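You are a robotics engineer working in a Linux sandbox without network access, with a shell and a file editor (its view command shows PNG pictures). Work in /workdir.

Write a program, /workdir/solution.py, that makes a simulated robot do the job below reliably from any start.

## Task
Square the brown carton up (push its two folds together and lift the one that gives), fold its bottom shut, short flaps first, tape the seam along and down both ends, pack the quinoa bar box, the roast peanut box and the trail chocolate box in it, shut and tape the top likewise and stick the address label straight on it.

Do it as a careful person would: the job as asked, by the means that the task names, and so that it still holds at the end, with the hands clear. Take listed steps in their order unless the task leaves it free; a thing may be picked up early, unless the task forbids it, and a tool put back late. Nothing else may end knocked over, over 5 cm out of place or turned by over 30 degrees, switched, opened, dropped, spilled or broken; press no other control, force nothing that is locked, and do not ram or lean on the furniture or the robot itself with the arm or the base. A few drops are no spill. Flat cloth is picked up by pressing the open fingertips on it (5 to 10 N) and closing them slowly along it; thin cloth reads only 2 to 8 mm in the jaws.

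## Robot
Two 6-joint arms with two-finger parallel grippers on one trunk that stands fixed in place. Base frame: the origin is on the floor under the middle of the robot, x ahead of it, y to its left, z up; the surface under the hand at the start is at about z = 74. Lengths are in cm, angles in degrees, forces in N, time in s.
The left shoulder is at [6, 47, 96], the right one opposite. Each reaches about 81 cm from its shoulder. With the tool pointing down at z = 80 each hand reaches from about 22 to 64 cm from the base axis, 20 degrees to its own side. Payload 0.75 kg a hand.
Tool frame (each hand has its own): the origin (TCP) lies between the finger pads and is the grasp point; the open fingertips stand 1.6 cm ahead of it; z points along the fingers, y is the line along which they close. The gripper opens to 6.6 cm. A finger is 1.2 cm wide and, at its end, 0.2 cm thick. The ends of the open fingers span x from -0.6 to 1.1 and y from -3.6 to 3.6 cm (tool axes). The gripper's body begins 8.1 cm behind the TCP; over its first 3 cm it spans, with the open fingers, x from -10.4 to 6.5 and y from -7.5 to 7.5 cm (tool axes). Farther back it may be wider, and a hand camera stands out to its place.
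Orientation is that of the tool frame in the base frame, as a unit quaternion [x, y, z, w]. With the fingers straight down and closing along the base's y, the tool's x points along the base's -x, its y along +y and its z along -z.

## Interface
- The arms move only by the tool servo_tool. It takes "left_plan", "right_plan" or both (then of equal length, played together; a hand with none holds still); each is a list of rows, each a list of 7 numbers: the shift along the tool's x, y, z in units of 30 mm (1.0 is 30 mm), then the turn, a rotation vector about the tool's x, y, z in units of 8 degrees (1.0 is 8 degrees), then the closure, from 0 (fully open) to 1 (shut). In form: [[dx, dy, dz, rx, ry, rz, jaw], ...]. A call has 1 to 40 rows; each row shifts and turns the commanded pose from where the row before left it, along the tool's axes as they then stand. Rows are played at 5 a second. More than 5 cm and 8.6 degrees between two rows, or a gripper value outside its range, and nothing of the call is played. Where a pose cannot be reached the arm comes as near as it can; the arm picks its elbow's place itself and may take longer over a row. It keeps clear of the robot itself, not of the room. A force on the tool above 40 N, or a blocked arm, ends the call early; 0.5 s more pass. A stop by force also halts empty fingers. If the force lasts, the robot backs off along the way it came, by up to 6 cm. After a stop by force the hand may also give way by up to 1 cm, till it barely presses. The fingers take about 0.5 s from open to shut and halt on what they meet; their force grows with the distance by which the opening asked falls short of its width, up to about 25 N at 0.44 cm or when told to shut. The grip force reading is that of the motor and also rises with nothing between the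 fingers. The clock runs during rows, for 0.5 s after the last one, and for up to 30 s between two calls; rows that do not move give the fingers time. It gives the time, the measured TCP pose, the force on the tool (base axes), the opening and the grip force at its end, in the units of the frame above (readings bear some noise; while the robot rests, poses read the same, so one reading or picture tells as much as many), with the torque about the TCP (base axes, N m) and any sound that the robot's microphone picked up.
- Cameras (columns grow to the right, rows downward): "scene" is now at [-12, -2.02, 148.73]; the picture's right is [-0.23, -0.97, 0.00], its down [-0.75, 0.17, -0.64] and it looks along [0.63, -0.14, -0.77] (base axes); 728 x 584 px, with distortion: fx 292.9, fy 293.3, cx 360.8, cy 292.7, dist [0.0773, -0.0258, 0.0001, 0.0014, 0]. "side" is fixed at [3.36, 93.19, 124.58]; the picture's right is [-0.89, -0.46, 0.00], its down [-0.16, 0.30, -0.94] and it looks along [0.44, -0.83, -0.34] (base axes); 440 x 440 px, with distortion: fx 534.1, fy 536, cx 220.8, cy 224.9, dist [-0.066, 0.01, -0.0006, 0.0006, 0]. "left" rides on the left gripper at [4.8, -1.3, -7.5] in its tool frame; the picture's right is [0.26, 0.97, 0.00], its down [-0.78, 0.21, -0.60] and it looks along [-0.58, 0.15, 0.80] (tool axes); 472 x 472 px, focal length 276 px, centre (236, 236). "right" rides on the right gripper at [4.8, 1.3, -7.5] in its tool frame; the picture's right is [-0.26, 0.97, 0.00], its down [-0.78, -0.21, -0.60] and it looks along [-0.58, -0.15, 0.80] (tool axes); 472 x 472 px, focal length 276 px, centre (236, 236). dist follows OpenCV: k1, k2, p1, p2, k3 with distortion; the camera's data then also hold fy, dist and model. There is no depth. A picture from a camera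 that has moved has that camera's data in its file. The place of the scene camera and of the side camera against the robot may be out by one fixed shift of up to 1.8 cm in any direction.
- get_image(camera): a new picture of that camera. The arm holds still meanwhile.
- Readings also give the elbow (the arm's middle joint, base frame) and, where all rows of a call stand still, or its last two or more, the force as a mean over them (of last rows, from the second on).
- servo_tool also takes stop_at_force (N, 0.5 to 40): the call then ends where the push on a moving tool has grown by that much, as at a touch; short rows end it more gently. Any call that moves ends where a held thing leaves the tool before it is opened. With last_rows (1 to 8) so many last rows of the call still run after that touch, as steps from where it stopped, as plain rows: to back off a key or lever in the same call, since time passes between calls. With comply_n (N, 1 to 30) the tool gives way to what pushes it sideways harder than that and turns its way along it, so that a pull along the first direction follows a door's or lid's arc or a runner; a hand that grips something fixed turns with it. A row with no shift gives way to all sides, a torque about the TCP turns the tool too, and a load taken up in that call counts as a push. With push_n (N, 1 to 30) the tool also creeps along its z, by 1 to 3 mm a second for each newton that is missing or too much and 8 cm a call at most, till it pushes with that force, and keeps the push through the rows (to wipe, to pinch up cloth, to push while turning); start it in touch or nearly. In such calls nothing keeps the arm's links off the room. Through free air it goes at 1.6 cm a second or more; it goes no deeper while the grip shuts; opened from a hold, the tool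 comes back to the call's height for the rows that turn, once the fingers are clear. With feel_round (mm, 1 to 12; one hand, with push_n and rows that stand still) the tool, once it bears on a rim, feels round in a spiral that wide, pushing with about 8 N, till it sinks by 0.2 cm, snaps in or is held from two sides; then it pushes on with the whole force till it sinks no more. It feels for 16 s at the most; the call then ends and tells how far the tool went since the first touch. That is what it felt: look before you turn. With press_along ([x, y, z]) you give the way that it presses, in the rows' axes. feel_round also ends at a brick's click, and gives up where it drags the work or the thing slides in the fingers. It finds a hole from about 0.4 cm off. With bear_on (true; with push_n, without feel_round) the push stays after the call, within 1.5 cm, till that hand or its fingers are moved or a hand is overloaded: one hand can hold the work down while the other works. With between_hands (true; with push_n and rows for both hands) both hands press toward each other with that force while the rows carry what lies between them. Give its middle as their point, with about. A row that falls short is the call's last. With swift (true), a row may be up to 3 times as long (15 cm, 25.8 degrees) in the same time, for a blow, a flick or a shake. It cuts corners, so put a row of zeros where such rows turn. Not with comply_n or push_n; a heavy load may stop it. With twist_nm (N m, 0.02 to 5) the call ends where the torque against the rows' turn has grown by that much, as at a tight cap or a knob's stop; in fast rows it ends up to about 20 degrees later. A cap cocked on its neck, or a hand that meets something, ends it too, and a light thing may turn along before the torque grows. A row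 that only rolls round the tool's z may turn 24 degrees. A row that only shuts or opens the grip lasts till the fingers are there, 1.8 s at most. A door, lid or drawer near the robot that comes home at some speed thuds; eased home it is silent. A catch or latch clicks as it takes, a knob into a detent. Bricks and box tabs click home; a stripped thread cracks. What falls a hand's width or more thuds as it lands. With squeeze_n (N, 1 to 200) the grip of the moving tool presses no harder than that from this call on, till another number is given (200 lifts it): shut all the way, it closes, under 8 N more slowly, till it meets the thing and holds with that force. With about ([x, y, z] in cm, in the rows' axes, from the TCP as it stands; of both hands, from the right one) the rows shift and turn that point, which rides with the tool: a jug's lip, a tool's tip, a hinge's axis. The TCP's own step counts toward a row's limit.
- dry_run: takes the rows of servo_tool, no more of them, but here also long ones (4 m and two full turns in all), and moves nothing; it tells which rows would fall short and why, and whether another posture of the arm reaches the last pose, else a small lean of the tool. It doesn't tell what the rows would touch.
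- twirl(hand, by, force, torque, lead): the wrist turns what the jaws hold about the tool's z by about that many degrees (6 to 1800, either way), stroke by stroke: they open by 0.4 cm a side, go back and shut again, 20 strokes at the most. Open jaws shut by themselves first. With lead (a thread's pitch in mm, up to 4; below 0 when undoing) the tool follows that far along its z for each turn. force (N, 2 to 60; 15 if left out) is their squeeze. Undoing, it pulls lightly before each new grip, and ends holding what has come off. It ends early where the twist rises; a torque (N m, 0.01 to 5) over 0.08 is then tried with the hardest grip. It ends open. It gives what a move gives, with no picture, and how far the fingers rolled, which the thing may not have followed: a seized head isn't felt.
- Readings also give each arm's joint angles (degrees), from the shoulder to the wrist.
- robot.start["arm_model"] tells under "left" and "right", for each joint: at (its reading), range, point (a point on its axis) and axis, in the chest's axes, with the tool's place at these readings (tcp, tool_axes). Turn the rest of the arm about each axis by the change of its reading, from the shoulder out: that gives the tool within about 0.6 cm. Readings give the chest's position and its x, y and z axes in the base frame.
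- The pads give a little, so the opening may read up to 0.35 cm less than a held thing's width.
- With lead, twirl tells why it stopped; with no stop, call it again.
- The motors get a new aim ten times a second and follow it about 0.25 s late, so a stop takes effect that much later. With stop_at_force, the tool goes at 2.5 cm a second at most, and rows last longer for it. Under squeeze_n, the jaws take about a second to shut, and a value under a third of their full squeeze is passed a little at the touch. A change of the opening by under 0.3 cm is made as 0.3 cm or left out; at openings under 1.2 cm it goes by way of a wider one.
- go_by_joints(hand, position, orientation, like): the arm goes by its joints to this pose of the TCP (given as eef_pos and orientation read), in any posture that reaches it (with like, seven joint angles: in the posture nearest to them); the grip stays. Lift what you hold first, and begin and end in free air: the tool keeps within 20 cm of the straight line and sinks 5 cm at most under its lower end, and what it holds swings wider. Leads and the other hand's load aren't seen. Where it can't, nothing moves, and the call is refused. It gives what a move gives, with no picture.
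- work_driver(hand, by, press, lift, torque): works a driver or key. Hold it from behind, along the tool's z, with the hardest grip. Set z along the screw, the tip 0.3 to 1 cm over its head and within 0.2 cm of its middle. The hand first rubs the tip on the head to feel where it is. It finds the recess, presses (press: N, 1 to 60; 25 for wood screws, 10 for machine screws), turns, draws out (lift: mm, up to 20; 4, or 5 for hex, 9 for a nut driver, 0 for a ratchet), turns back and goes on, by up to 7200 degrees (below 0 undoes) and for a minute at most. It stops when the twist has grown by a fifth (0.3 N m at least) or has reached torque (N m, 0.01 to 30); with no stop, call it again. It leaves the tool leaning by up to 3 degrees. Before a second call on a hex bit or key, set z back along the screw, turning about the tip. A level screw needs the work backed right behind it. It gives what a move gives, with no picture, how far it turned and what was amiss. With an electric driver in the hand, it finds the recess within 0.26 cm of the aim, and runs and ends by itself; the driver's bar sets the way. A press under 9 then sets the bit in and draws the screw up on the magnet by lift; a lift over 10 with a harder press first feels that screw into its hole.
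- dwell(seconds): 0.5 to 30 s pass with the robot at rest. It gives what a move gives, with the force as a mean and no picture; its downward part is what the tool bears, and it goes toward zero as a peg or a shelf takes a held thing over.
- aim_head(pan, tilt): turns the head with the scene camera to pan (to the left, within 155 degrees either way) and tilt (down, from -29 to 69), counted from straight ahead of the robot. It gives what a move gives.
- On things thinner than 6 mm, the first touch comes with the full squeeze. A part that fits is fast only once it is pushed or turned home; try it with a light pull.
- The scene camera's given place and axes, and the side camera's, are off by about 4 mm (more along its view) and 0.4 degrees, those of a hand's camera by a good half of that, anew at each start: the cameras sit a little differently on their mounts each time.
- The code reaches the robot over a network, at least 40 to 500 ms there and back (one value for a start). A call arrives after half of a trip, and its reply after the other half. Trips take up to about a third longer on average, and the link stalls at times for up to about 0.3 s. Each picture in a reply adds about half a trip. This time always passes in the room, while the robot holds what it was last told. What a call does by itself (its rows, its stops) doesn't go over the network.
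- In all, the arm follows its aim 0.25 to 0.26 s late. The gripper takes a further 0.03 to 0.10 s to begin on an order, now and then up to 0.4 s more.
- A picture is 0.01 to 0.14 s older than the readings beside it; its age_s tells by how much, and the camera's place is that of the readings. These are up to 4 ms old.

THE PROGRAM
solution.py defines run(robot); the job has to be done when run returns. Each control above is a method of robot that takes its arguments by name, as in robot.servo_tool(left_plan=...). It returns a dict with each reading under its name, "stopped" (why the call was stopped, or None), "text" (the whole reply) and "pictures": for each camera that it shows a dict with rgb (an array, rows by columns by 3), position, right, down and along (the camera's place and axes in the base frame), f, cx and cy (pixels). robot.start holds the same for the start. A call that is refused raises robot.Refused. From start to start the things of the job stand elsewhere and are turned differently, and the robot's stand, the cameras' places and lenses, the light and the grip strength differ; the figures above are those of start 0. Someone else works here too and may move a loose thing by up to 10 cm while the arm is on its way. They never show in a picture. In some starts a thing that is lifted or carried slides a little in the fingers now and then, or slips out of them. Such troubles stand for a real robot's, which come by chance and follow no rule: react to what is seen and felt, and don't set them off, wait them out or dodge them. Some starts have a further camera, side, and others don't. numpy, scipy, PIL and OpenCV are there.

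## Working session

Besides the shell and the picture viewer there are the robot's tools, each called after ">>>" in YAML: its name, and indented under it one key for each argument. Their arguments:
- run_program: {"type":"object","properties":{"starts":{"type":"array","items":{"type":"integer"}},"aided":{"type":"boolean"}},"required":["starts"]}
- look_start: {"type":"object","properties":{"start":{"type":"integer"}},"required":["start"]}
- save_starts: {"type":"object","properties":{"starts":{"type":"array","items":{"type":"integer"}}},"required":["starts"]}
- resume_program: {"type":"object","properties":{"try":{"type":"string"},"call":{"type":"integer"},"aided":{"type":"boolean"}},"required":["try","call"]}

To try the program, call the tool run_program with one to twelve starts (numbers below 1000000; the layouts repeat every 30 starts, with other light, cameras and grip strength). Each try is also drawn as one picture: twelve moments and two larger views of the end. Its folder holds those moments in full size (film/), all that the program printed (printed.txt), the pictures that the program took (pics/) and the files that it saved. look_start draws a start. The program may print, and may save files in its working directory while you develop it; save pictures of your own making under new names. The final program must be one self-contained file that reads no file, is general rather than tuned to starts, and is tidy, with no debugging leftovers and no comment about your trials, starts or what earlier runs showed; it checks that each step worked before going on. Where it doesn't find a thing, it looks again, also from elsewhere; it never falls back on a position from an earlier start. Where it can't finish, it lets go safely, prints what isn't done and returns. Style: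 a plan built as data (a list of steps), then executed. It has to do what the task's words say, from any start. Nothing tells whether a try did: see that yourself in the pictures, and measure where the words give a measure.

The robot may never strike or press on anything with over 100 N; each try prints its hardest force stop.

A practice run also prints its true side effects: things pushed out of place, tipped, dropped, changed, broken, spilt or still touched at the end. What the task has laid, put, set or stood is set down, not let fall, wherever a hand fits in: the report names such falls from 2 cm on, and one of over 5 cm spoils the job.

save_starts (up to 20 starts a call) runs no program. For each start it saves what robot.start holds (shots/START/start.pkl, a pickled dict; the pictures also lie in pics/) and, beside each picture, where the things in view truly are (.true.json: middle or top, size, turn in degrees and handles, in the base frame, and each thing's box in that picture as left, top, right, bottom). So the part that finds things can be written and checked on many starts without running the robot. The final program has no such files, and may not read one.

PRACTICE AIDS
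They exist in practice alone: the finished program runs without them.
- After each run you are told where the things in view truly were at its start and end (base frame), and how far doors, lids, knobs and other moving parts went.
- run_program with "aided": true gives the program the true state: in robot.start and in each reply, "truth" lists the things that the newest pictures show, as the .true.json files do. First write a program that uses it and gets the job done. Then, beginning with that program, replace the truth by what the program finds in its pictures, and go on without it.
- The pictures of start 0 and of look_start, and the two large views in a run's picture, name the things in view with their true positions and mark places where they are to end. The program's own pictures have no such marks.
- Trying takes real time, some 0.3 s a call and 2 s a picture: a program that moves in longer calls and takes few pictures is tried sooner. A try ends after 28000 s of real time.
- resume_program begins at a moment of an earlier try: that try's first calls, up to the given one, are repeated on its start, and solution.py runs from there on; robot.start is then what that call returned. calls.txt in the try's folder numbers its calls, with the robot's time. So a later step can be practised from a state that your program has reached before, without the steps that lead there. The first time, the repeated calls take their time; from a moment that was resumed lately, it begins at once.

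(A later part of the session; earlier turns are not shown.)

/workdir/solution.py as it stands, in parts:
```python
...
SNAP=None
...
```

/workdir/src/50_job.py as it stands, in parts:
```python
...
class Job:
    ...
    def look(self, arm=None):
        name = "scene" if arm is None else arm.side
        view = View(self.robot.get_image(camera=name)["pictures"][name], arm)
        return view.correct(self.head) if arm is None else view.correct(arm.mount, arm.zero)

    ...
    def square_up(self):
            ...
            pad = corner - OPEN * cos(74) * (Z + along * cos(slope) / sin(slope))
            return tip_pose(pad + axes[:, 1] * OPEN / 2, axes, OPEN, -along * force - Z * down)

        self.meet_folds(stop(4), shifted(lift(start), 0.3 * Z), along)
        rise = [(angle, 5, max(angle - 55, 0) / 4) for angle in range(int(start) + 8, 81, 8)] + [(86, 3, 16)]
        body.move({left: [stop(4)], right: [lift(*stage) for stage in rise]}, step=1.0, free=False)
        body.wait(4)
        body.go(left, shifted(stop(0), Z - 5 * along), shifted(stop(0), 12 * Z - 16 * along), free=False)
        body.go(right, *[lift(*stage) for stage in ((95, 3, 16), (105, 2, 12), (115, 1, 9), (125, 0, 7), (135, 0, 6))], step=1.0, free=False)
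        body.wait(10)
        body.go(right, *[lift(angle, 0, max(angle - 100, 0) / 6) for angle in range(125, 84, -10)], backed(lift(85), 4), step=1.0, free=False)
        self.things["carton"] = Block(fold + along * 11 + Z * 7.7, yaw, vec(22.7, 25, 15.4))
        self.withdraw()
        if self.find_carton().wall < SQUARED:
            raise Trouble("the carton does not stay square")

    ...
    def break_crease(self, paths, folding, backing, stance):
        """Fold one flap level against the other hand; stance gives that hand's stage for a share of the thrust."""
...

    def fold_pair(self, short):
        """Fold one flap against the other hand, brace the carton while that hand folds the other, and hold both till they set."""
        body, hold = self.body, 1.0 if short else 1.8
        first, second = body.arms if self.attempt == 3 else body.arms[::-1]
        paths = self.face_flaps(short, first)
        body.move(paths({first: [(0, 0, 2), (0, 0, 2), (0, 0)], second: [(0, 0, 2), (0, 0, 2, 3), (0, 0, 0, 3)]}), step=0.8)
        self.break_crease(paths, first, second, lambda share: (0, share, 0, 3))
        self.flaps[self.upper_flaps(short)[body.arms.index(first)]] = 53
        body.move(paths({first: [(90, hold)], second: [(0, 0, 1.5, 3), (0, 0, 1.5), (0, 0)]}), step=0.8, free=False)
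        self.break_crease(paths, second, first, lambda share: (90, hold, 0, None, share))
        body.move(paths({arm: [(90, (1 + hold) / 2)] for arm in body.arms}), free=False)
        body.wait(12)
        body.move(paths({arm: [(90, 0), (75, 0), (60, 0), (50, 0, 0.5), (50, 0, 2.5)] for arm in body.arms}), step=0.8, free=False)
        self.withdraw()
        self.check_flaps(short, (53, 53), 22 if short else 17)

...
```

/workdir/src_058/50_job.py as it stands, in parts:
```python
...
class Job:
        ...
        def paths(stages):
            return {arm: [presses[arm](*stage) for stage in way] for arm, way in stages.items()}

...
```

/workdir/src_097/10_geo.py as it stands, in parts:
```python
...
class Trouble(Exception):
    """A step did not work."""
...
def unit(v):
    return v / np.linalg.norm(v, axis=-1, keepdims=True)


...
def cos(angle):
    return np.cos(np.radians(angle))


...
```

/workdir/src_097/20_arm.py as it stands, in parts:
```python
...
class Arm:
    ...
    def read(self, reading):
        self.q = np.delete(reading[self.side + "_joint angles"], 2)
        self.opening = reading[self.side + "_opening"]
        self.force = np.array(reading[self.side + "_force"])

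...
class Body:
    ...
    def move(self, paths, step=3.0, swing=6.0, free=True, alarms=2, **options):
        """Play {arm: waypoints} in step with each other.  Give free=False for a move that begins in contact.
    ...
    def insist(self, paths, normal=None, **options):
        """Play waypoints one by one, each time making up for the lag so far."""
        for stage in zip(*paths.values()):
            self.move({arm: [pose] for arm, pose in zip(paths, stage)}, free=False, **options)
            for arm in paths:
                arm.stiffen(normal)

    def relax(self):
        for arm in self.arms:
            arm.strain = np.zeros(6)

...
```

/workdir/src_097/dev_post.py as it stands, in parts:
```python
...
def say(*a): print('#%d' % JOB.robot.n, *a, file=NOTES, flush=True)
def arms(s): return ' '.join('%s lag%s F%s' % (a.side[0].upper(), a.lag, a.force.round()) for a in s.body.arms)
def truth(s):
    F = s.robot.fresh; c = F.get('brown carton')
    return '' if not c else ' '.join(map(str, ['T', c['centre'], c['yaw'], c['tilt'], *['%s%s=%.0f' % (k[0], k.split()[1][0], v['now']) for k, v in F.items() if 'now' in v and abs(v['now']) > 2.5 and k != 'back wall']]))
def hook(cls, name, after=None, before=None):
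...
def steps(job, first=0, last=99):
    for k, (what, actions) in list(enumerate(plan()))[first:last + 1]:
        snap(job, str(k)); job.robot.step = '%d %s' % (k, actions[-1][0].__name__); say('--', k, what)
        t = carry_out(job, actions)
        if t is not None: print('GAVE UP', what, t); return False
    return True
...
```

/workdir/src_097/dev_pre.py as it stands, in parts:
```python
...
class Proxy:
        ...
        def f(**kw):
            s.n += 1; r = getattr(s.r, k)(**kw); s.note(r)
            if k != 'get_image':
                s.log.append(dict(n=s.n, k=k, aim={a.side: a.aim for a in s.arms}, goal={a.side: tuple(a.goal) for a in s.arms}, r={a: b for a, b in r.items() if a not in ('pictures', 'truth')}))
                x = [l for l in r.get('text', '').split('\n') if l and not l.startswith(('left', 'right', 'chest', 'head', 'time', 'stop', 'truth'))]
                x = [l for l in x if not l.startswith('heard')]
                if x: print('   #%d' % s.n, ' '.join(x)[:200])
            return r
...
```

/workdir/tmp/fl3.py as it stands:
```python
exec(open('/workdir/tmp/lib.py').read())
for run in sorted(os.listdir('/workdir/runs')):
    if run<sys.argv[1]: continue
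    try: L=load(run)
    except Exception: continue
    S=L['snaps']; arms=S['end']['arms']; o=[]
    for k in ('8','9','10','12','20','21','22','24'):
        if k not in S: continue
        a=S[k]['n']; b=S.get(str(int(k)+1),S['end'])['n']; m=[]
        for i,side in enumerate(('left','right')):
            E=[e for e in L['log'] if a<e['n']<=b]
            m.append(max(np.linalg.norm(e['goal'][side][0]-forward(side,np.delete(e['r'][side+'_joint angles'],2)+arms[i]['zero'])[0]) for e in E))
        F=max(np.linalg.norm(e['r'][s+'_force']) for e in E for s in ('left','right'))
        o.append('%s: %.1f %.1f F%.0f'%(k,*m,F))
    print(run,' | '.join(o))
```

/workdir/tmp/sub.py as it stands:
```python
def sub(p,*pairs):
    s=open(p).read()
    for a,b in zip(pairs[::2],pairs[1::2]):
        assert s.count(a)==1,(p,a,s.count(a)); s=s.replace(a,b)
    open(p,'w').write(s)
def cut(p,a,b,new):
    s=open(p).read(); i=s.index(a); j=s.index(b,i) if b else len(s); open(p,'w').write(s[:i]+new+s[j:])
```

```bash
cd /workdir && for s in 34 41 51 53; do echo == $s; awk '/-- 7 /,/-- 11 /' runs/100_start$s/notes.txt | sed -e 's/  */ /g' | cut -c1-190 | head -16; done; python3 tmp/fl3.py 100; ls runs/100_start34/*.png | tail -32 | xargs -n1 basename | tr '\n' ' '; cat tmp/tile.py tmp/fl.py
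```

```text
== 34
#123 -- 7 splay the bottom's long flaps
#128 hold L lag[0.2 0.3 0.1] F[ 4. -5. -0.] R lag[ 0.2 -0.2 0.2] F[3. 5. 0.] T [39.3, 11.0, 86.8] 177.0 91 fb=-18 bb=-20 rw=88 lw=88
#134 carton [39.3 3.2 86.5] yaw 177 wall 87 q 0.51 [ -6. -10. -3. 2.] T [39.7, 11.1, 86.6] 177.0 90 fb=-8 rw=88
#134 -- 8 turn the carton for folding the bottom
#142 carton [44.4 -8.2 86.5] yaw 91 wall 87 q 0.60 [-8. -9. 0. -2.] T [52.1, -7.9, 86.6] 91.0 90
#142 -- 9 fold the bottom's short flaps
#165 hold L lag[-1.4 -1.3 0.4] F[-0. 5. 3.] R lag[-0.6 0.2 -1.2] F[-6. -4. 18.] T [51.0, -15.4, 86.6] 114.0 90 rb=8 lb=18 rw=18 fb=-17 lw=18 bb=-19
#169 carton [ 54.2 -14.8 86.5] yaw 91 wall 87 q 0.21 [30. -8. 56. 80.] T [41.0, -55.8, 89.8] 114.0 72 lb=10 lw=70 bb=-26 fb=-8 rb=7 rw=70
#169 carton [ 54.2 -14.8 86.5] yaw 91 wall 87 q 0.21 [30. -8. 56. 80.] T [41.0, -55.8, 89.8] 114.0 72 lb=10 lw=70 bb=-26 fb=-8 rb=7 rw=70
#170 carton [ 54.5 -14.9 86.5] yaw 92 wall 86 q 0.19 [ 36. -10. 53. 80.] T [40.9, -55.8, 89.8] 114.0 72 lb=10 lw=70 bb=-26 fb=-8 rb=7 rw=70
#170 carton [ 54.5 -14.9 86.5] yaw 92 wall 86 q 0.19 [ 36. -10. 53. 80.] T [40.9, -55.8, 89.8] 114.0 72 lb=10 lw=70 bb=-26 fb=-8 rb=7 rw=70
#172 carton [49.1 1.9 86.5] yaw 75 wall 87 q 0.20 [-59. -30. 75. 53.] T [40.9, -55.9, 89.8] 114.0 72 lb=10 lw=70 bb=-26 fb=-8 rb=7 rw=70
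#172 carton [60.1 -1.8 86.5] yaw 73 wall 86 q 0.34 [-58. 92. 48. 53.] T [40.9, -55.9, 89.8] 114.0 72 lb=10 lw=70 bb=-26 fb=-8 rb=7 rw=70
#175 carton [47.9 -6.1 86.5] yaw 74 wall 98 q 0.18 [27. 0. 88. 78.] T [37.5, -18.8, 91.4] 138.0 62 lw=83 bb=-25 fb=-8 rb=7 rw=83
#175 carton [61.7 -2.2 86.5] yaw 21 wall 83 q 0.34 [ -0. -10. 60. 44.] T [37.5, -18.8, 91.4] 138.0 62 lw=83 bb=-25 fb=-8 rb=7 rw=83
#176 TROUBLE the carton was not found [('fold_pair', 'self.check_flaps(short, (53, 53), 22 if short else 17)'), ('check_flaps', 'seen = self.find_carton().flaps[numbers]'), ('find_carton', '
== 41
#128 -- 7 splay the bottom's long flaps
#133 hold L lag[0.4 0.7 0. ] F[ 5. -5. 0.] R lag[ 0.5 -0.4 0.2] F[4. 6. 0.] T [40.0, 10.1, 86.6] 175.0 90 fb=-21 bb=-20 rw=88 lw=88
#139 carton [40.1 2.2 86.5] yaw 175 wall 88 q 0.54 [-6. 0. -4. 0.] T [40.1, 10.0, 86.6] 175.0 90 fb=-10 rw=88
#139 -- 8 turn the carton for folding the bottom
#147 carton [44.8 -8.7 86.5] yaw 90 wall 86 q 0.65 [-12. -10. 4. -2.] T [51.5, -8.9, 86.6] 91.0 90
#147 -- 9 fold the bottom's short flaps
#170 hold L lag[-1.4 -1.2 0.5] F[-1. 5. 3.] R lag[-0.9 0.3 -1.5] F[-1. -4. 22.] T [51.2, -16.1, 86.7] 114.0 90 rb=9 lb=20 rw=21 lw=21 fb=-18 bb=-20
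#174 carton [ 54.8 -14.6 86.5] yaw 87 wall 82 q 0.25 [92. -8. 3. 71.] T [40.1, -56.4, 89.7] 116.0 71 lb=12 lw=68 bb=-29 fb=-10 rb=8 rw=68
#174 carton [ 54.8 -14.6 86.5] yaw 87 wall 82 q 0.25 [92. -8. 3. 71.] T [40.1, -56.4, 89.7] 116.0 71 lb=12 lw=68 bb=-29 fb=-10 rb=8 rw=68
#175 carton [ 54.8 -14.6 86.5] yaw 87 wall 82 q 0.25 [92. -8. 2. 71.] T [40.1, -56.4, 89.7] 116.0 71 lb=12 lw=68 bb=-29 fb=-10 rb=8 rw=68
#175 carton [ 54.8 -14.6 86.5] yaw 87 wall 82 q 0.25 [92. -8. 2. 71.] T [40.1, -56.4, 89.7] 116.0 71 lb=12 lw=68 bb=-29 fb=-10 rb=8 rw=68
#177 carton [55.4 -2.4 86.5] yaw 70 wall 86 q 0.30 [55. 82. -4. 53.] T [40.1, -56.4, 89.7] 116.0 71 lb=12 lw=68 bb=-29 fb=-10 rb=8 rw=68
#177 carton [56.8 -3.1 86.5] yaw 66 wall 90 q 0.28 [ 62. -17. -4. 53.] T [40.1, -56.4, 89.7] 116.0 71 lb=12 lw=68 bb=-29 fb=-10 rb=8 rw=68
#180 carton [52. -0.7 86.5] yaw 116 wall 86 q 0.27 [54. -4. 53. -3.] T [38.0, -19.3, 91.9] 132.0 64 lb=3 lw=82 bb=-29 fb=-10 rb=8 rw=82
#180 carton [59. -1.7 86.5] yaw 22 wall 84 q 0.31 [ -3. -10. -62. 52.] T [38.0, -19.3, 91.9] 132.0 64 lb=3 lw=82 bb=-29 fb=-10 rb=8 rw=82
#181 TROUBLE the carton was not found [('fold_pair', 'self.check_flaps(short, (53, 53), 22 if short else 17)'), ('check_flaps', 'seen = self.find_carton().flaps[numbers]'), ('find_carton', '
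== 51
#133 -- 7 splay the bottom's long flaps
#138 hold L lag[0.2 0.4 0. ] F[ 5. -6. -1.] R lag[ 0.3 -0.3 0.2] F[3. 7. 1.] T [39.3, 9.9, 86.7] 173.0 90 fb=-21 bb=-20 rw=89 lw=89
#144 carton [38.5 2.8 86.5] yaw 176 wall 88 q 0.53 [-10. 0. -3. 4.] T [39.4, 10.0, 86.6] 175.0 90 fb=-9 rw=89
#144 -- 8 turn the carton for folding the bottom
#152 carton [43.2 -9.1 86.5] yaw 91 wall 86 q 0.57 [-10. -10. 0. -2.] T [51.0, -9.6, 86.6] 90.0 90
#152 -- 9 fold the bottom's short flaps
#171 TROUBLE a flap is stuck [('steps', 't = carry_out(job, actions)'), ('carry_out', 'action(job, *arguments)'), ('fold_pair', 'self.break_crease(paths, second, first, lambda share: (90, h'
#179 carton [34.3 -9.6 86.5] yaw 64 wall 98 q 0.32 [ 14. -8. -12. 44.] T [42.9, 0.1, 86.6] 167.0 90
#179 carton [39.5 -6.4 86.5] yaw 168 wall 75 q 0.54 [ -8. -16. 21. 12.] T [42.9, 0.1, 86.6] 167.0 90
#187 carton [43.8 -8. 86.5] yaw 92 wall 82 q 0.58 [-10. -14. 24. 98.] T [51.5, -9.2, 86.6] 91.0 90
#210 hold L lag[-1. -0.3 -2. ] F[-4. 7. 17.] R lag[ 0. -0.5 -0.7] F[-3. 0. 14.] T [56.5, -5.6, 86.6] 109.0 90 rb=67 bb=-44 lb=22 lw=73 rw=73 fb=-9
#214 carton [ 46.6 -13.9 86.5] yaw 121 wall 75 q 0.51 [ -8. -24. 41. 13.] T [54.2, -12.2, 86.6] 120.0 90
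#214 -- 10 press the bottom's short flaps down
#222 carton [44. -9.6 86.5] yaw 92 wall 72 q 0.61 [ -8. -20. 42. 48.] T [51.3, -12.1, 86.6] 91.0 90
#230 TROUBLE the move was stopped: stopped in row 1 (right hand): the force on the tool passed its limit at 41 N (the readings are from after the stop); the commanded pose is now the measure
#237 carton [45.9 -6.4 86.5] yaw 106 wall 80 q 0.62 [ -7. -25. 44. 98.] T [53.6, -5.9, 86.6] 106.0 90
== 53
#123 -- 7 splay the bottom's long flaps
#128 hold L lag[0.4 0.4 0.2] F[ 4. -6. 1.] R lag[ 0.1 -0.3 -0. ] F[ 3. 7. -1.] T [39.1, 9.0, 86.7] 173.0 90 fb=-20 bb=-21 rw=90 lw=90
#134 carton [38.2 2.3 86.5] yaw 175 wall 88 q 0.52 [-4. 1. 2. 4.] T [39.5, 9.2, 86.6] 173.0 90 fb=-9 rw=90
#134 -- 8 turn the carton for folding the bottom
#142 carton [42.8 -9. 86.5] yaw 89 wall 91 q 0.58 [ -6. -10. 13. -3.] T [50.5, -10.5, 86.6] 88.0 90
#142 -- 9 fold the bottom's short flaps
#165 hold L lag[-1.2 -0.3 -1.9] F[ 0. 5. 15.] R lag[-0. -0.4 -0.3] F[ 1. 0. 12.] T [55.1, -7.7, 86.6] 104.0 90 rb=68 lb=55 lw=76 bb=-31 rw=76 fb=-17
#169 carton [46.7 -8.7 86.5] yaw 110 wall 76 q 0.66 [ -6. -17. 42. 34.] T [54.4, -9.0, 86.6] 108.0 90
#169 -- 10 press the bottom's short flaps down
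#177 carton [43. -8.8 86.5] yaw 92 wall 77 q 0.66 [ -6. -12. 45. 34.] T [50.6, -11.2, 86.6] 90.0 90
#184 TROUBLE the move was stopped: stopped in row 1 (right hand): the force on the tool passed its limit at 46 N (the readings are from after the stop); the commanded pose is now the measure
#191 carton [43.2 -7.9 86.5] yaw 91 wall 84 q 0.68 [ -8. -16. 48. 44.] T [51.0, -9.3, 86.6] 90.0 90
#203 hold L lag[ 0.3 0.7 -0.5] F[ 6. -14. 3.] R lag[ 0. -0.6 -0.8] F[4. 8. 4.] T [50.5, -8.5, 86.6] 90.0 90 rb=151 lb=151 rw=90 lw=90 fb=-9 bb=-16
#207 carton [43.1 -7.7 86.5] yaw 91 wall 90 q 0.68 [ -5. -18. 90. 94.] T [50.7, -8.5, 86.6] 90.0 90
#207 -- 11 turn the carton for taping the bottom
100_start34 8: 0.2 0.7 F6 | 9: 2.2 1.8 F35
100_start39 8: 0.1 0.4 F4 | 9: 0.7 0.4 F9 | 10: 0.5 0.7 F16 | 12: 2.2 0.5 F14
100_start40 8: 0.2 0.5 F5 | 9: 2.0 2.1 F38
100_start41 8: 0.2 0.6 F4 | 9: 1.9 2.2 F36
100_start51 8: 0.2 1.1 F4 | 9: 6.1 5.5 F34 | 10: 3.6 2.6 F36 | 12: 1.6 0.4 F16
100_start52 8: 0.2 0.8 F5 | 9: 0.5 0.6 F9 | 10: 0.7 0.8 F16 | 12: 2.0 0.4 F17
100_start53 8: 0.3 1.1 F4 | 9: 2.2 1.5 F29 | 10: 2.4 3.0 F36 | 12: 2.2 3.1 F33
100_start54 8: 0.4 0.8 F5 | 9: 0.5 0.4 F11 | 10: 0.5 0.6 F15 | 12: 1.6 0.6 F15
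096shold.png 101s.png 105shold.png 109shold.png 113s.png 114s.png 123s.png 128shold.png 134s.png 142s.png 165shold.png 169s.png 170s.png 172l.png 175r.png 177strouble.png 183s.png 184s.png 186l.png 189r.png 191strouble.png 197s.png 198s.png 200l.png 203r.png 205strouble.png 211s.png 212s.png 214l.png 217r.png 219strouble.png film.png import cv2,sys,numpy as np,os
# usage: tile.py out cols scale file[:rot][@x0,y0,x1,y1] ...
out,cols,sc=sys.argv[1],int(sys.argv[2]),float(sys.argv[3]); ims=[]
for a in sys.argv[4:]:
    crop=None; rot=0
    if '@' in a: a,c=a.split('@'); crop=[int(x) for x in c.split(',')]
    if ':' in a: a,r=a.split(':'); rot=int(r)
    im=cv2.imread(a)
    if im is None: print('missing',a); continue
    if crop: im=im[crop[1]:crop[3],crop[0]:crop[2]]
    im=np.ascontiguousarray(np.rot90(im,rot//90))
    im=cv2.resize(im,None,fx=sc,fy=sc,interpolation=cv2.INTER_CUBIC if sc>1 else cv2.INTER_AREA)
    cv2.putText(im,os.path.basename(a)[:-4],(3,14),0,0.5,(0,0,0),3); cv2.putText(im,os.path.basename(a)[:-4],(3,14),0,0.5,(0,255,255),1)
    ims.append(im)
H=max(i.shape[0] for i in ims); W=max(i.shape[1] for i in ims)
rows=(len(ims)+cols-1)//cols; g=np.zeros((H*rows,W*cols,3),np.uint8)
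for k,im in enumerate(ims): g[k//cols*H:k//cols*H+im.shape[0],k%cols*W:k%cols*W+im.shape[1]]=im
cv2.imwrite(out,g); print(g.shape)
exec(open('/workdir/tmp/lib.py').read())
run,a,b=sys.argv[1],int(sys.argv[2]),int(sys.argv[3])
L=load(run); S=L['snaps']; arms=S['end']['arms']
c=[v for v in L['views'] if int(v['name'][:3])<=a+2][-1]
k=max((k for k in S if S[k]['n']<=a+1),key=lambda k:S[k]['n']); C=Carton(*S[k]['job']['carton'][1:]); rim,yaw=C.seam; R=turn(Z,yaw)
print('rim',rim,yaw)
for e in L['log']:
    if a<=e['n']<=b:
        o='%d %s'%(e['n'],e['k'][:5])
        for side,A in zip(('left','right'),arms):
            q=np.delete(e['r'][side+'_joint angles'],2); p,ax=forward(side,q+A['zero']); g=e['goal'][side]
            tip=p+ax[:,2]*TIP; gt=g[0]+g[1][:,2]*TIP
            o+=' | %s goal%s lag%s push%s F%s'%(side[0],(gt-rim)@R,(gt-tip)@R,(g[3]@R).round(),(np.array(e['r'][side+'_force'])@R).round())
        print(re.sub(r' +',' ',o),e['r'].get('heard') or '',(e['r'].get('stopped') or '')[:30])
```

```bash
cd /workdir && python3 tmp/fl.py 100_start34 143 166; python3 tmp/fl.py 100_start53 143 166;  python3 tmp/tile.py tmp/a.png 2 2 runs/100_start34/142s.png@230,150,500,380 runs/100_start34/165shold.png@230,150,500,380 runs/100_start53/165shold.png@230,150,500,380 runs/100_start52/1[67]?shold.png@230,150,500,380
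```

```text
rim [44.4 -8.2 91.5] 90.75
143 servo | l goal[14.5 -0. 6. ] lag[0. 0.3 0.3] push[0. 0. 0.] F[-0. -0. 2.] | r goal[-15.6 0. 2.9] lag[ 0. -0.2 0.2] push[0. 0. 0.] F[-0. -2. 1.]  
144 servo | l goal[11.5 -0. 3. ] lag[-0.2 0.2 -0.2] push[0. 0. 0.] F[3. 4. 0.] | r goal[-12.6 0. 2.9] lag[ 0.3 0.1 -0. ] push[0. 0. 0.] F[-2. 3. 2.]  
145 servo | l goal[11.5 -0. 3. ] lag[ 0. 0.1 -0.2] push[-4. -0. 0.] F[4. 3. 1.] | r goal[-11.9 0. 3.1] lag[ 0.1 -0. 0.1] push[ 4. 0. -2.] F[-3. -0. -2.]  
146 servo | l goal[11.5 -0. 3. ] lag[ 0.1 0. -0.2] push[-3. 0. 0.] F[5. 4. 2.] | r goal[-11.1 0. 3. ] lag[ 0. -0.2 0. ] push[ 3. -0. -2.] F[-3. -0. -1.]  
147 servo | l goal[11.5 -0. 3. ] lag[ 0.2 0.1 -0.2] push[-3. -0. 0.] F[3. 3. 2.] | r goal[-10.5 0. 2.9] lag[ 0.4 0.2 -0.3] push[ 3. 0. -3.] F[-4. 0. 1.]  
148 servo | l goal[11.5 -0. 3. ] lag[ 0. 0.2 -0.2] push[-3. -0. 0.] F[5. 3. 1.] | r goal[-9.9 0. 2.4] lag[ 0.5 0.5 -0.7] push[ 3. 0. -3.] F[-7. 1. 5.]  
149 servo | l goal[11.5 -0. 3. ] lag[-0.2 0.4 -0.2] push[-2. -0. 0.] F[3. 2. 0.] | r goal[-9.6 0. 1.9] lag[0.1 0. 0.1] push[ 3. 0. -4.] F[-7. 2. 9.]  
150 servo | l goal[11.5 -0. 3. ] lag[-0.2 0.4 -0.2] push[-2. -0. 0.] F[ 5. -0. 1.] | r goal[-9.1 0. 1. ] lag[ 0.2 0.3 -0.2] push[ 2. -0. -4.] F[-6. -2. 14.]  
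151 servo | l goal[11.5 -0. 3. ] lag[-0.2 0.5 -0.1] push[-1. -0. 0.] F[ 1. -2. 1.] | r goal[-8.8 0. 0.1] lag[ 0.4 0.4 -0.8] push[ 1. 0. -4.] F[-5. 1. 18.]  
152 servo | l goal[11.5 -0. 3. ] lag[-0.3 0.5 -0. ] push[-1. 0. 0.] F[ 2. -3. 3.] | r goal[-8.7 -0. -0.8] lag[ 0.3 0.7 -1.4] push[ 1. -0. -5.] F[-6. 2. 26.]  
153 servo | l goal[11.5 -0. 3. ] lag[-0.3 0.4 0.1] push[-0. -0. 0.] F[ 2. -2. 1.] | r goal[-8.8 0. -1.7] lag[ 0.2 0.7 -1.7] push[ 0. -0. -5.] F[-5. 1. 32.]  
154 servo | l goal[11.5 -0. 6. ] lag[-0.3 0.3 -0.2] push[0. 0. 0.] F[4. 4. 0.] | r goal[-8.8 0. -1.7] lag[ 0.1 0.7 -1.7] push[ 0. 0. -5.] F[-4. 3. 21.]  
155 servo | l goal[10.4 -0. 6. ] lag[-0.4 0.5 -0.1] push[-4. -0. -2.] F[6. 2. 1.] | r goal[-8.8 0. -1.7] lag[ 0.1 0.8 -1.6] push[ 4. 0. -5.] F[-7. 3. 18.]  
156 servo | l goal[ 9.3 -0. 5.8] lag[-0.2 0.4 -0.1] push[-3. 0. -2.] F[5. 1. 1.] | r goal[-8.8 0. -1.7] lag[ 0.1 0.9 -1.6] push[ 3. -0. -5.] F[-8. 4. 24.]  
157 servo | l goal[8.3 0. 5.4] lag[-0.2 0.5 0.1] push[-3. -0. -3.] F[6. 2. 3.] | r goal[-8.8 0. -1.7] lag[ 0. 0.8 -1.4] push[ 3. 0. -5.] F[-10. -1. 26.]  
158 servo | l goal[ 7.7 -0. 4.7] lag[-0.1 0.3 -0.1] push[-3. -0. -3.] F[6. 2. 3.] | r goal[-8.8 0. -1.7] lag[ 0. 0.7 -1.4] push[ 3. 0. -5.] F[-12. -3. 29.]  
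159 servo | l goal[ 7.1 -0. 3.9] lag[-0.3 0.5 -0. ] push[-3. -0. -4.] F[8. 1. 3.] | r goal[-8.8 0. -1.7] lag[ 0.1 0.7 -1.3] push[ 2. -0. -5.] F[-9. -5. 31.]  
160 servo | l goal[ 6.8 -0. 3.1] lag[-0.6 1. -0. ] push[-2. -0. -4.] F[6. 0. 3.] | r goal[-8.8 0. -1.7] lag[ 0.1 0.8 -1.3] push[ 2. 0. -5.] F[-11. -4. 32.]  
161 servo | l goal[ 6.6 -0. 2.3] lag[-1.1 1.4 0.1] push[-2. -0. -5.] F[5. 0. 2.] | r goal[-8.8 0. -1.7] lag[ 0.1 0.7 -1.2] push[ 1. 0. -5.] F[-9. -4. 34.]  
162 servo | l goal[ 6.5 -0. 1.5] lag[-1.3 1.6 0.2] push[-1. -0. -5.] F[4. 1. 3.] | r goal[-8.8 0. -1.7] lag[ 0.1 0.7 -1.2] push[ 1. -0. -5.] F[-9. -3. 33.]  
163 servo | l goal[ 6.5 -0. 0.8] lag[-1.4 1.7 0. ] push[-0. 0. -5.] F[5. 2. 3.] | r goal[-8.8 0. -1.7] lag[ 0.1 0.7 -1.2] push[ 0. -0. -5.] F[-8. -4. 32.]  
164 servo | l goal[ 6.5 -0. 0.8] lag[-1.3 1.4 0.4] push[-0. -0. -5.] F[5. 0. 3.] | r goal[-8.8 0. -1.7] lag[ 0.2 0.6 -1.2] push[ 0. 0. -5.] F[-4. 6. 18.]  
166 dwell | l goal[ 6.5 -0. 0.8] lag[-1.2 1.3 0.4] push[-0. -0. -5.] F[ 4. -0. 2.] | r goal[-8.8 0. -1.7] lag[ 0.2 0.6 -1.2] push[ 0. 0. -5.] F[-4. 2. 18.]  
rim [42.8 -9.  91.5] 89.0
143 servo | l goal[14.5 0. 6. ] lag[0.1 0.3 0.3] push[0. 0. 0.] F[ 0. -1. 2.] | r goal[-15.6 -0. 2.9] lag[0.2 0.1 0.2] push[0. 0. 0.] F[ 0. -0. 1.]  
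144 servo | l goal[11.5 0. 3. ] lag[ 0.1 -0.3 -0.3] push[0. 0. 0.] F[ 2. 3. -0.] | r goal[-12.6 -0. 2.9] lag[ 0.1 0.1 -0.1] push[0. 0. 0.] F[-1. 3. 1.]  
145 servo | l goal[11.5 0. 3. ] lag[ 0.2 -0.3 -0.3] push[-4. -0. 0.] F[4. 2. 1.] | r goal[-11.9 -0. 3.1] lag[-0.1 -0.1 -0.1] push[ 4. 0. -2.] F[-3. 0. -2.]  
146 servo | l goal[11.5 0. 3. ] lag[ 0.3 -0.1 -0.2] push[-3. -0. 0.] F[4. 3. 3.] | r goal[-11.1 0. 3. ] lag[ 0.2 0.1 -0.2] push[ 3. 0. -2.] F[-4. 0. -1.]  
147 servo | l goal[11.5 0. 3. ] lag[ 0. 0.2 -0.1] push[-3. 0. 0.] F[3. 3. 2.] | r goal[-10.5 0. 2.9] lag[-0.1 -0.2 -0. ] push[ 3. -0. -3.] F[-3. -0. -1.]  
148 servo | l goal[11.5 0. 3. ] lag[ 0. 0.2 -0.1] push[-3. -0. 0.] F[3. 1. 2.] | r goal[-9.9 -0. 2.4] lag[ 0.2 0.1 -0.5] push[ 3. 0. -3.] F[-4. 2. 4.]  
149 servo | l goal[11.5 0. 3. ] lag[-0. 0.2 -0.1] push[-2. -0. 0.] F[2. 2. 1.] | r goal[-9.6 0. 1.9] lag[ 0. 0.3 -0. ] push[ 3. 0. -4.] F[-5. 3. 6.]  
150 servo | l goal[11.5 0. 3. ] lag[-0. 0.2 -0.1] push[-2. -0. 0.] F[ 1. -1. 2.] | r goal[-9.1 -0. 1. ] lag[ 0.1 0.2 -0.1] push[ 2. -0. -4.] F[-5. -1. 11.]  
151 servo | l goal[11.5 0. 3. ] lag[-0.2 0.4 -0.1] push[-1. -0. 0.] F[ 1. -1. 2.] | r goal[-8.8 0. 0.1] lag[ 0.1 0.5 -0.6] push[ 1. 0. -4.] F[-6. -1. 15.]  
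152 servo | l goal[11.5 0. 3. ] lag[-0.3 0.4 0. ] push[-1. -0. 0.] F[ 1. -3. 1.] | r goal[-8.7 0. -0.8] lag[ 0.3 0.7 -0.9] push[ 1. 0. -5.] F[-7. -0. 20.]  
153 servo | l goal[11.5 0. 3. ] lag[-0.5 0.5 0.3] push[-0. -0. 0.] F[ 0. -3. 2.] | r goal[-8.8 -0. -1.7] lag[ 0.2 0.9 -1.2] push[ 0. 0. -5.] F[-6. 3. 26.]  
154 servo | l goal[11.5 0. 6. ] lag[-0.2 -0.1 -0.1] push[0. 0. 0.] F[4. 4. 1.] | r goal[-8.8 -0. -1.7] lag[ 0.2 0.9 -1.2] push[ 0. 0. -5.] F[-5. -2. 18.]  
155 servo | l goal[10.4 0. 6. ] lag[-0.2 0.1 -0. ] push[-4. -0. -2.] F[5. 3. 1.] | r goal[-8.8 -0. -1.7] lag[ 0.2 0.8 -1.2] push[ 4. 0. -5.] F[-8. 1. 16.]  
156 servo | l goal[9.3 0. 5.8] lag[-0.2 0.3 0. ] push[-3. -0. -2.] F[7. 2. 2.] | r goal[-8.8 -0. -1.7] lag[ 0.2 0.9 -1.2] push[ 3. 0. -5.] F[-11. 0. 20.]  
157 servo | l goal[8.3 0. 5.4] lag[-0.1 0.2 0.2] push[-3. 0. -3.] F[7. 2. 2.] | r goal[-8.8 -0. -1.7] lag[ 0.3 0.9 -1.2] push[ 3. -0. -5.] F[-13. 0. 26.]  
158 servo | l goal[ 7.7 -0. 4.7] lag[-0.2 0.1 -0.1] push[-3. -0. -3.] F[7. 3. 3.] | r goal[-8.8 -0. -1.7] lag[ 0.2 0.9 -1.1] push[ 3. 0. -5.] F[-12. -3. 26.]  
159 servo | l goal[7.1 0. 3.9] lag[-0.2 0.1 -0.1] push[-3. -0. -4.] F[11. 5. 5.] | r goal[-8.8 -0. -1.7] lag[-0.1 0.4 -0.6] push[ 2. 0. -5.] F[-12. -2. 24.]  
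160 servo | l goal[6.8 0. 3.1] lag[-0.4 0.5 -0.3] push[-2. 0. -4.] F[13. 6. 8.] | r goal[-8.8 -0. -1.7] lag[-0.3 0.2 -0.5] push[ 2. -0. -5.] F[-8. -3. 21.]  
161 servo | l goal[ 6.6 -0. 2.3] lag[-0.6 0.9 -0.8] push[-2. -0. -5.] F[12. 7. 12.] | r goal[-8.8 -0. -1.7] lag[-0.3 0.2 -0.4] push[ 1. 0. -5.] F[-7. -5. 20.]  
162 servo | l goal[ 6.5 -0. 1.5] lag[-0.5 1. -1.3] push[-1. -0. -5.] F[13. 7. 18.] | r goal[-8.8 -0. -1.7] lag[-0.4 0.1 -0.3] push[ 1. 0. -5.] F[-7. -4. 21.]  
163 servo | l goal[6.5 0. 0.8] lag[-0.4 1.1 -1.8] push[-0. -0. -5.] F[14. 8. 23.] | r goal[-8.8 -0. -1.7] lag[-0.4 0.1 -0.3] push[ 0. 0. -5.] F[-5. -4. 20.]  
164 servo | l goal[6.5 0. 0.8] lag[-0.4 1.2 -1.9] push[-0. -0. -5.] F[ 5. -0. 15.] | r goal[-8.8 -0. -1.7] lag[-0.4 0. -0.3] push[ 0. 0. -5.] F[ 0. -1. 12.]  
166 dwell | l goal[6.5 0. 0.8] lag[-0.5 1.4 -1.7] push[-0. -0. -5.] F[ 2. -1. 12.] | r goal[-8.8 -0. -1.7] lag[-0.3 -0. -0.2] push[ 0. 0. -5.] F[ 0. -1. 11.]  
missing runs/100_start52/1[67]?shold.png
(920, 1080, 3)[ WARN:0@0.032] global loadsave.cpp:275 findDecoder imread_('runs/100_start52/1[67]?shold.png'): can't open/read file: check file path/integrity
```

View /workdir/tmp/a.png

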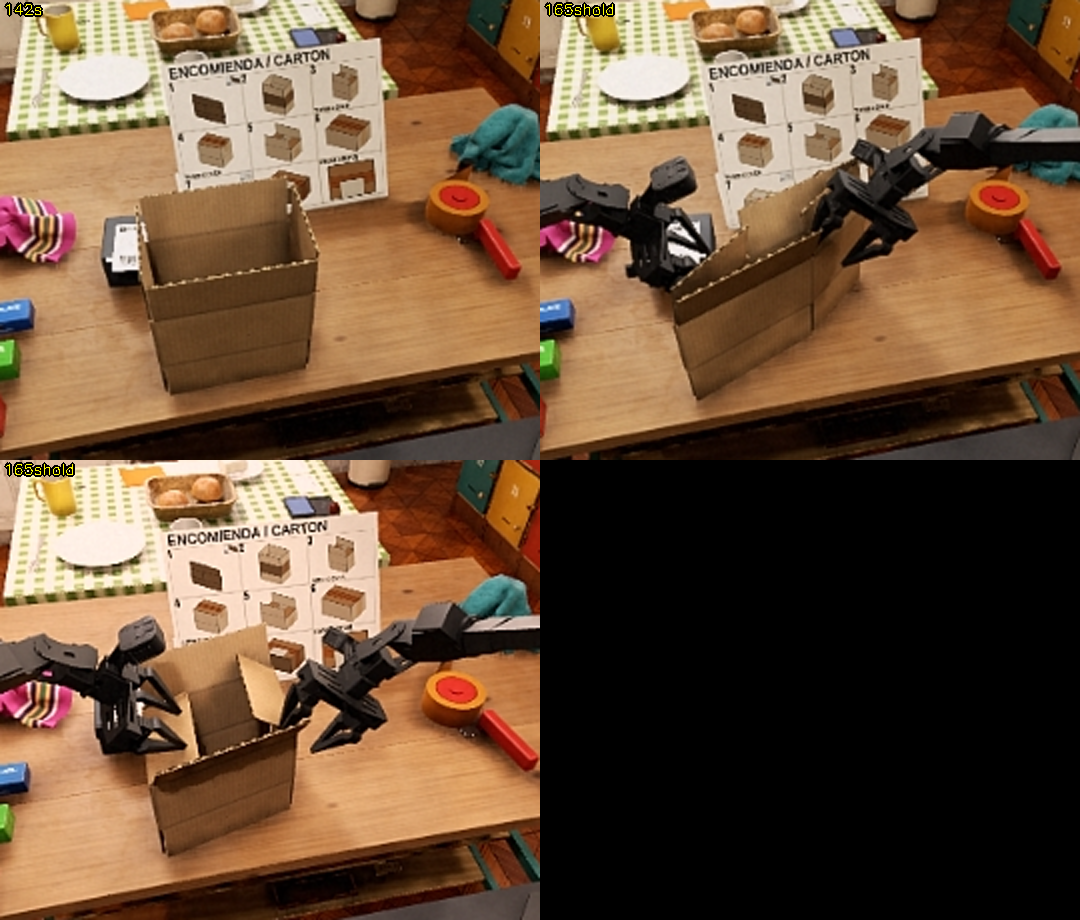

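```bash
cd /workdir && diff src_097/50_job.py src/50_job.py | grep '^<' | cut -c3- | sed -n '/def break_crease/,$p;/fold_upright/,$p' | uniq | head -80; diff src_097/37_poses.py src/37_poses.py; diff src_097/80_plan.py src/80_plan.py; sed -n '/def face_flaps/,/def splay/p' src_097/50_job.py | head -24
```

```text
    def fold_upright(self, paths, folding, backing, radius):
        """Fold one flap while the other hand backs the carton at a distance above the opposite crease."""
        self.body.move(paths({folding: [(0, 0, 2), (0, 0, 2), (0, 0)], backing: [(0, 0, 2), (0, 0, 2, radius), (0, 0, 0, radius)]}), step=0.8)
        self.break_crease(paths, folding, backing, lambda share: (0, share, 0, radius))
    def fold_short(self, side, radius):
        """Break the crease of one short flap; the other hand backs the carton so far above its rim."""
        body = self.body
        folding, backing = body.arms if side == "left" else body.arms[::-1]
        paths = self.face_flaps(True)
        self.fold_upright(paths, folding, backing, radius)
        body.wait(10)
        body.relax()
        body.move(paths({folding: [(80, 0.4), (50, 0), (50, 0, 2)],
                         backing: [(0, 0.2, 0, radius), (0, 0, 0, radius), (0, 0, 2, radius)]}), step=0.8, free=False)
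        self.withdraw()
        self.check_flaps(True, (54 * (side == "left"), 54), 22)

    def fold_long(self):
        """Fold one long flap, which presses the short ones level, then the other; hold both till they set."""
        body = self.body
        first, second = body.arms if self.attempt == 2 else body.arms[::-1]
        paths = self.face_flaps(False, first)
        self.fold_upright(paths, first, second, 3.0)
        self.flaps[self.upper_flaps(False)[body.arms.index(first)]] = 53
        body.relax()
        body.move(paths({first: [(90, 1.8)], second: [(0, 0, 1.5, 3.0), (0, 0, 1.5), (0, 0)]}), step=0.8, free=False)
        self.break_crease(paths, second, first, lambda share: (90, 1.8, 0, None, share))
        body.relax()
        body.move(paths({arm: [(90, 1.4)] for arm in body.arms}), free=False)
        body.wait(12)
        body.move(paths({arm: [(90, 0), (75, 0), (60, 0), (50, 0, 0.5), (50, 0, 2.5)] for arm in body.arms}), step=0.8, free=False)
        self.withdraw()
        self.check_flaps(False, (53, 53), 17)
11,12c11,14
<     half, moment, levers = (LONG / 2, 22, [6, 4.2, 3.6]) if short else (WIDE / 2, 30, [6, 4.6, 4.6])
<     pitches = [15, 32, 45, 72] if short else [22, 53, 51, 51] if astride else [22, 31, 38, 38]
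---
>     half, moment = (LONG / 2, 22) if short else (WIDE / 2, 30)
>     abreast = short and not astride
>     pitches = [15, 32, 45, 72] if abreast else [22, 53, 51, 51] if astride else [22, 31, 38, 38]
>     levers = [6, 4.2, 3.6] if abreast else [6, 4.6, 4.6]
25c27
<         stages = [(0, 0, 3), (0, 0, 0, 3), (25,), (50, 0, 2.5), (50,), (90,)] + [(145,)] * short
---
>         stages = [(0, 0, 3), (0, 0, 0, 3), (25,), (50, 0, 2.5), (50,), (90,)] + [(152,)] * abreast
28c30
<     return partial(press, *max(product((0,) if short else range(0, 50, 5), (1, -1)), key=room))
---
>     return partial(press, *max(product((0,) if abreast else range(0, 50, 5), (1, -1)), key=room))
9,10c9,10
<         (f"fold the {end}'s right short flap", [(Job.splay, 2), to_fold, (Job.fold_short, "right", 3.0)]),
<         (f"fold the {end}'s left short flap", [(Job.splay, 2), to_fold, (Job.fold_short, "left", -0.8)]),
---
>         (f"turn the carton for folding the {end}", [to_fold]),
>         (f"fold the {end}'s short flaps", [(Job.splay, 2), to_fold, (Job.fold_pair, True)]),
13c13
<         (f"fold the {end}'s long flaps", [(Job.free_long,), (*to_tape, 2.8), (Job.fold_long,)]),
---
>         (f"fold the {end}'s long flaps", [(Job.free_long,), (*to_tape, 2.8), (Job.fold_pair, False)]),
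    def face_flaps(self, short, astride=None):
        """Bring the hands beside two opposite flaps; gives a function that turns {arm: stages of flap_press} into paths."""
        rim, yaw = self.find_seam()
        presses = {arm: flap_press(arm.side, rim, yaw, short, arm is astride) for arm in self.body.arms}
        self.body.move({arm: self.route(arm, press(0, 0, 3)) for arm, press in presses.items()})
        return lambda stages: {arm: [presses[arm](*stage) for stage in way] for arm, way in stages.items()}

    def break_crease(self, paths, folding, backing, stance):
        """Fold one flap level against the other hand; stance gives that hand's stage for a share of the thrust."""
        for angle in range(10, 91, 10):
            folding.strain[0] *= np.interp(angle, [50, 70], [1, 0])      # the soft waist would shoot ahead as the flap gives
            self.body.insist(paths({folding: [(angle,)], backing: [stance(max(cos(angle), 0))]}), step=0.8, swing=4)
            if folding.lag @ unit(folding.goal.push) > 2.2 or np.linalg.norm(backing.lag) > 2.5:
                raise Trouble("a flap is stuck")

    def fold_upright(self, paths, folding, backing, radius):
        """Fold one flap while the other hand backs the carton at a distance above the opposite crease."""
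        self.body.move(paths({folding: [(0, 0, 2), (0, 0, 2), (0, 0)], backing: [(0, 0, 2), (0, 0, 2, radius), (0, 0, 0, radius)]}), step=0.8)
        self.break_crease(paths, folding, backing, lambda share: (0, share, 0, radius))

    def splay(self, attempt=None):
```

```bash
cd /workdir && cat > tmp/e.py <<'E'
exec(open('tmp/sub.py').read())
cut('src/50_job.py',"    def break_crease(","    def fold_pair(",'''    def break_crease(self, paths, short, folding, backing, stance):
        """Fold one flap level against the other hand; stance gives that hand's stage for a share of the thrust.

        A short flap is folded briskly, since the open tube slowly shears while it is squeezed from end to end.
        """
        def stages(*angles):
            return paths({folding: [(angle,) for angle in angles], backing: [stance(max(cos(angle), 0)) for angle in angles]})

        if short:
            self.body.move(stages(*range(10, 81, 10)), step=1.5, swing=7, free=False)
        for angle in range(90 if short else 10, 91, 10):
            folding.strain[0] *= np.interp(angle, [50, 70], [1, 0])      # the soft waist would shoot ahead as the flap gives
            self.body.insist(stages(angle), step=0.8, swing=4)
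            if folding.lag @ unit(folding.goal.push) > 2.2 or np.linalg.norm(backing.lag) > 2.5:
                raise Trouble("a flap is stuck")
        self.body.relax()

''')
sub('src/50_job.py',"self.break_crease(paths, first,","self.break_crease(paths, short, first,","self.break_crease(paths, second,","self.break_crease(paths, short, second,",
"(125, 0, 7), (135, 0, 6))","(126, 0, 7), (138, 0, 6))")
E
python3 tmp/e.py; cat > exp/b10.py <<'E'
PICS = 1
def after(r, *a):
    if 'break_crease' in [f.name for f in traceback.extract_stack()] and JOB.robot.step.split()[0] in ('9', '21'):
        JOB.look(None, 'crease'); say('  crease', arms(JOB), truth(JOB))
hook(Body, 'move', after)
def dev(job):
    steps(job, int(FROM) if SNAP else 0, 10)
E
python3 tmp/mk.py diag && sh tmp/fall.sh | cut -c1-200; python3 tmp/mk.py b10
```

```text
0: end at call 490 26 stick_label 
1: end at call 496 26 stick_label 
3: end at call 490 26 stick_label 
2: end at call 494 26 stick_label 
4: end at call 490 26 stick_label 
5: end at call 496 26 stick_label 
6: end at call 496 26 stick_label 
7: end at call 492 26 stick_label 
8: end at call 486 26 stick_label 
9: end at call 493 26 stick_label 
10: end at call 494 26 stick_label 
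11: end at call 488 26 stick_label 
```

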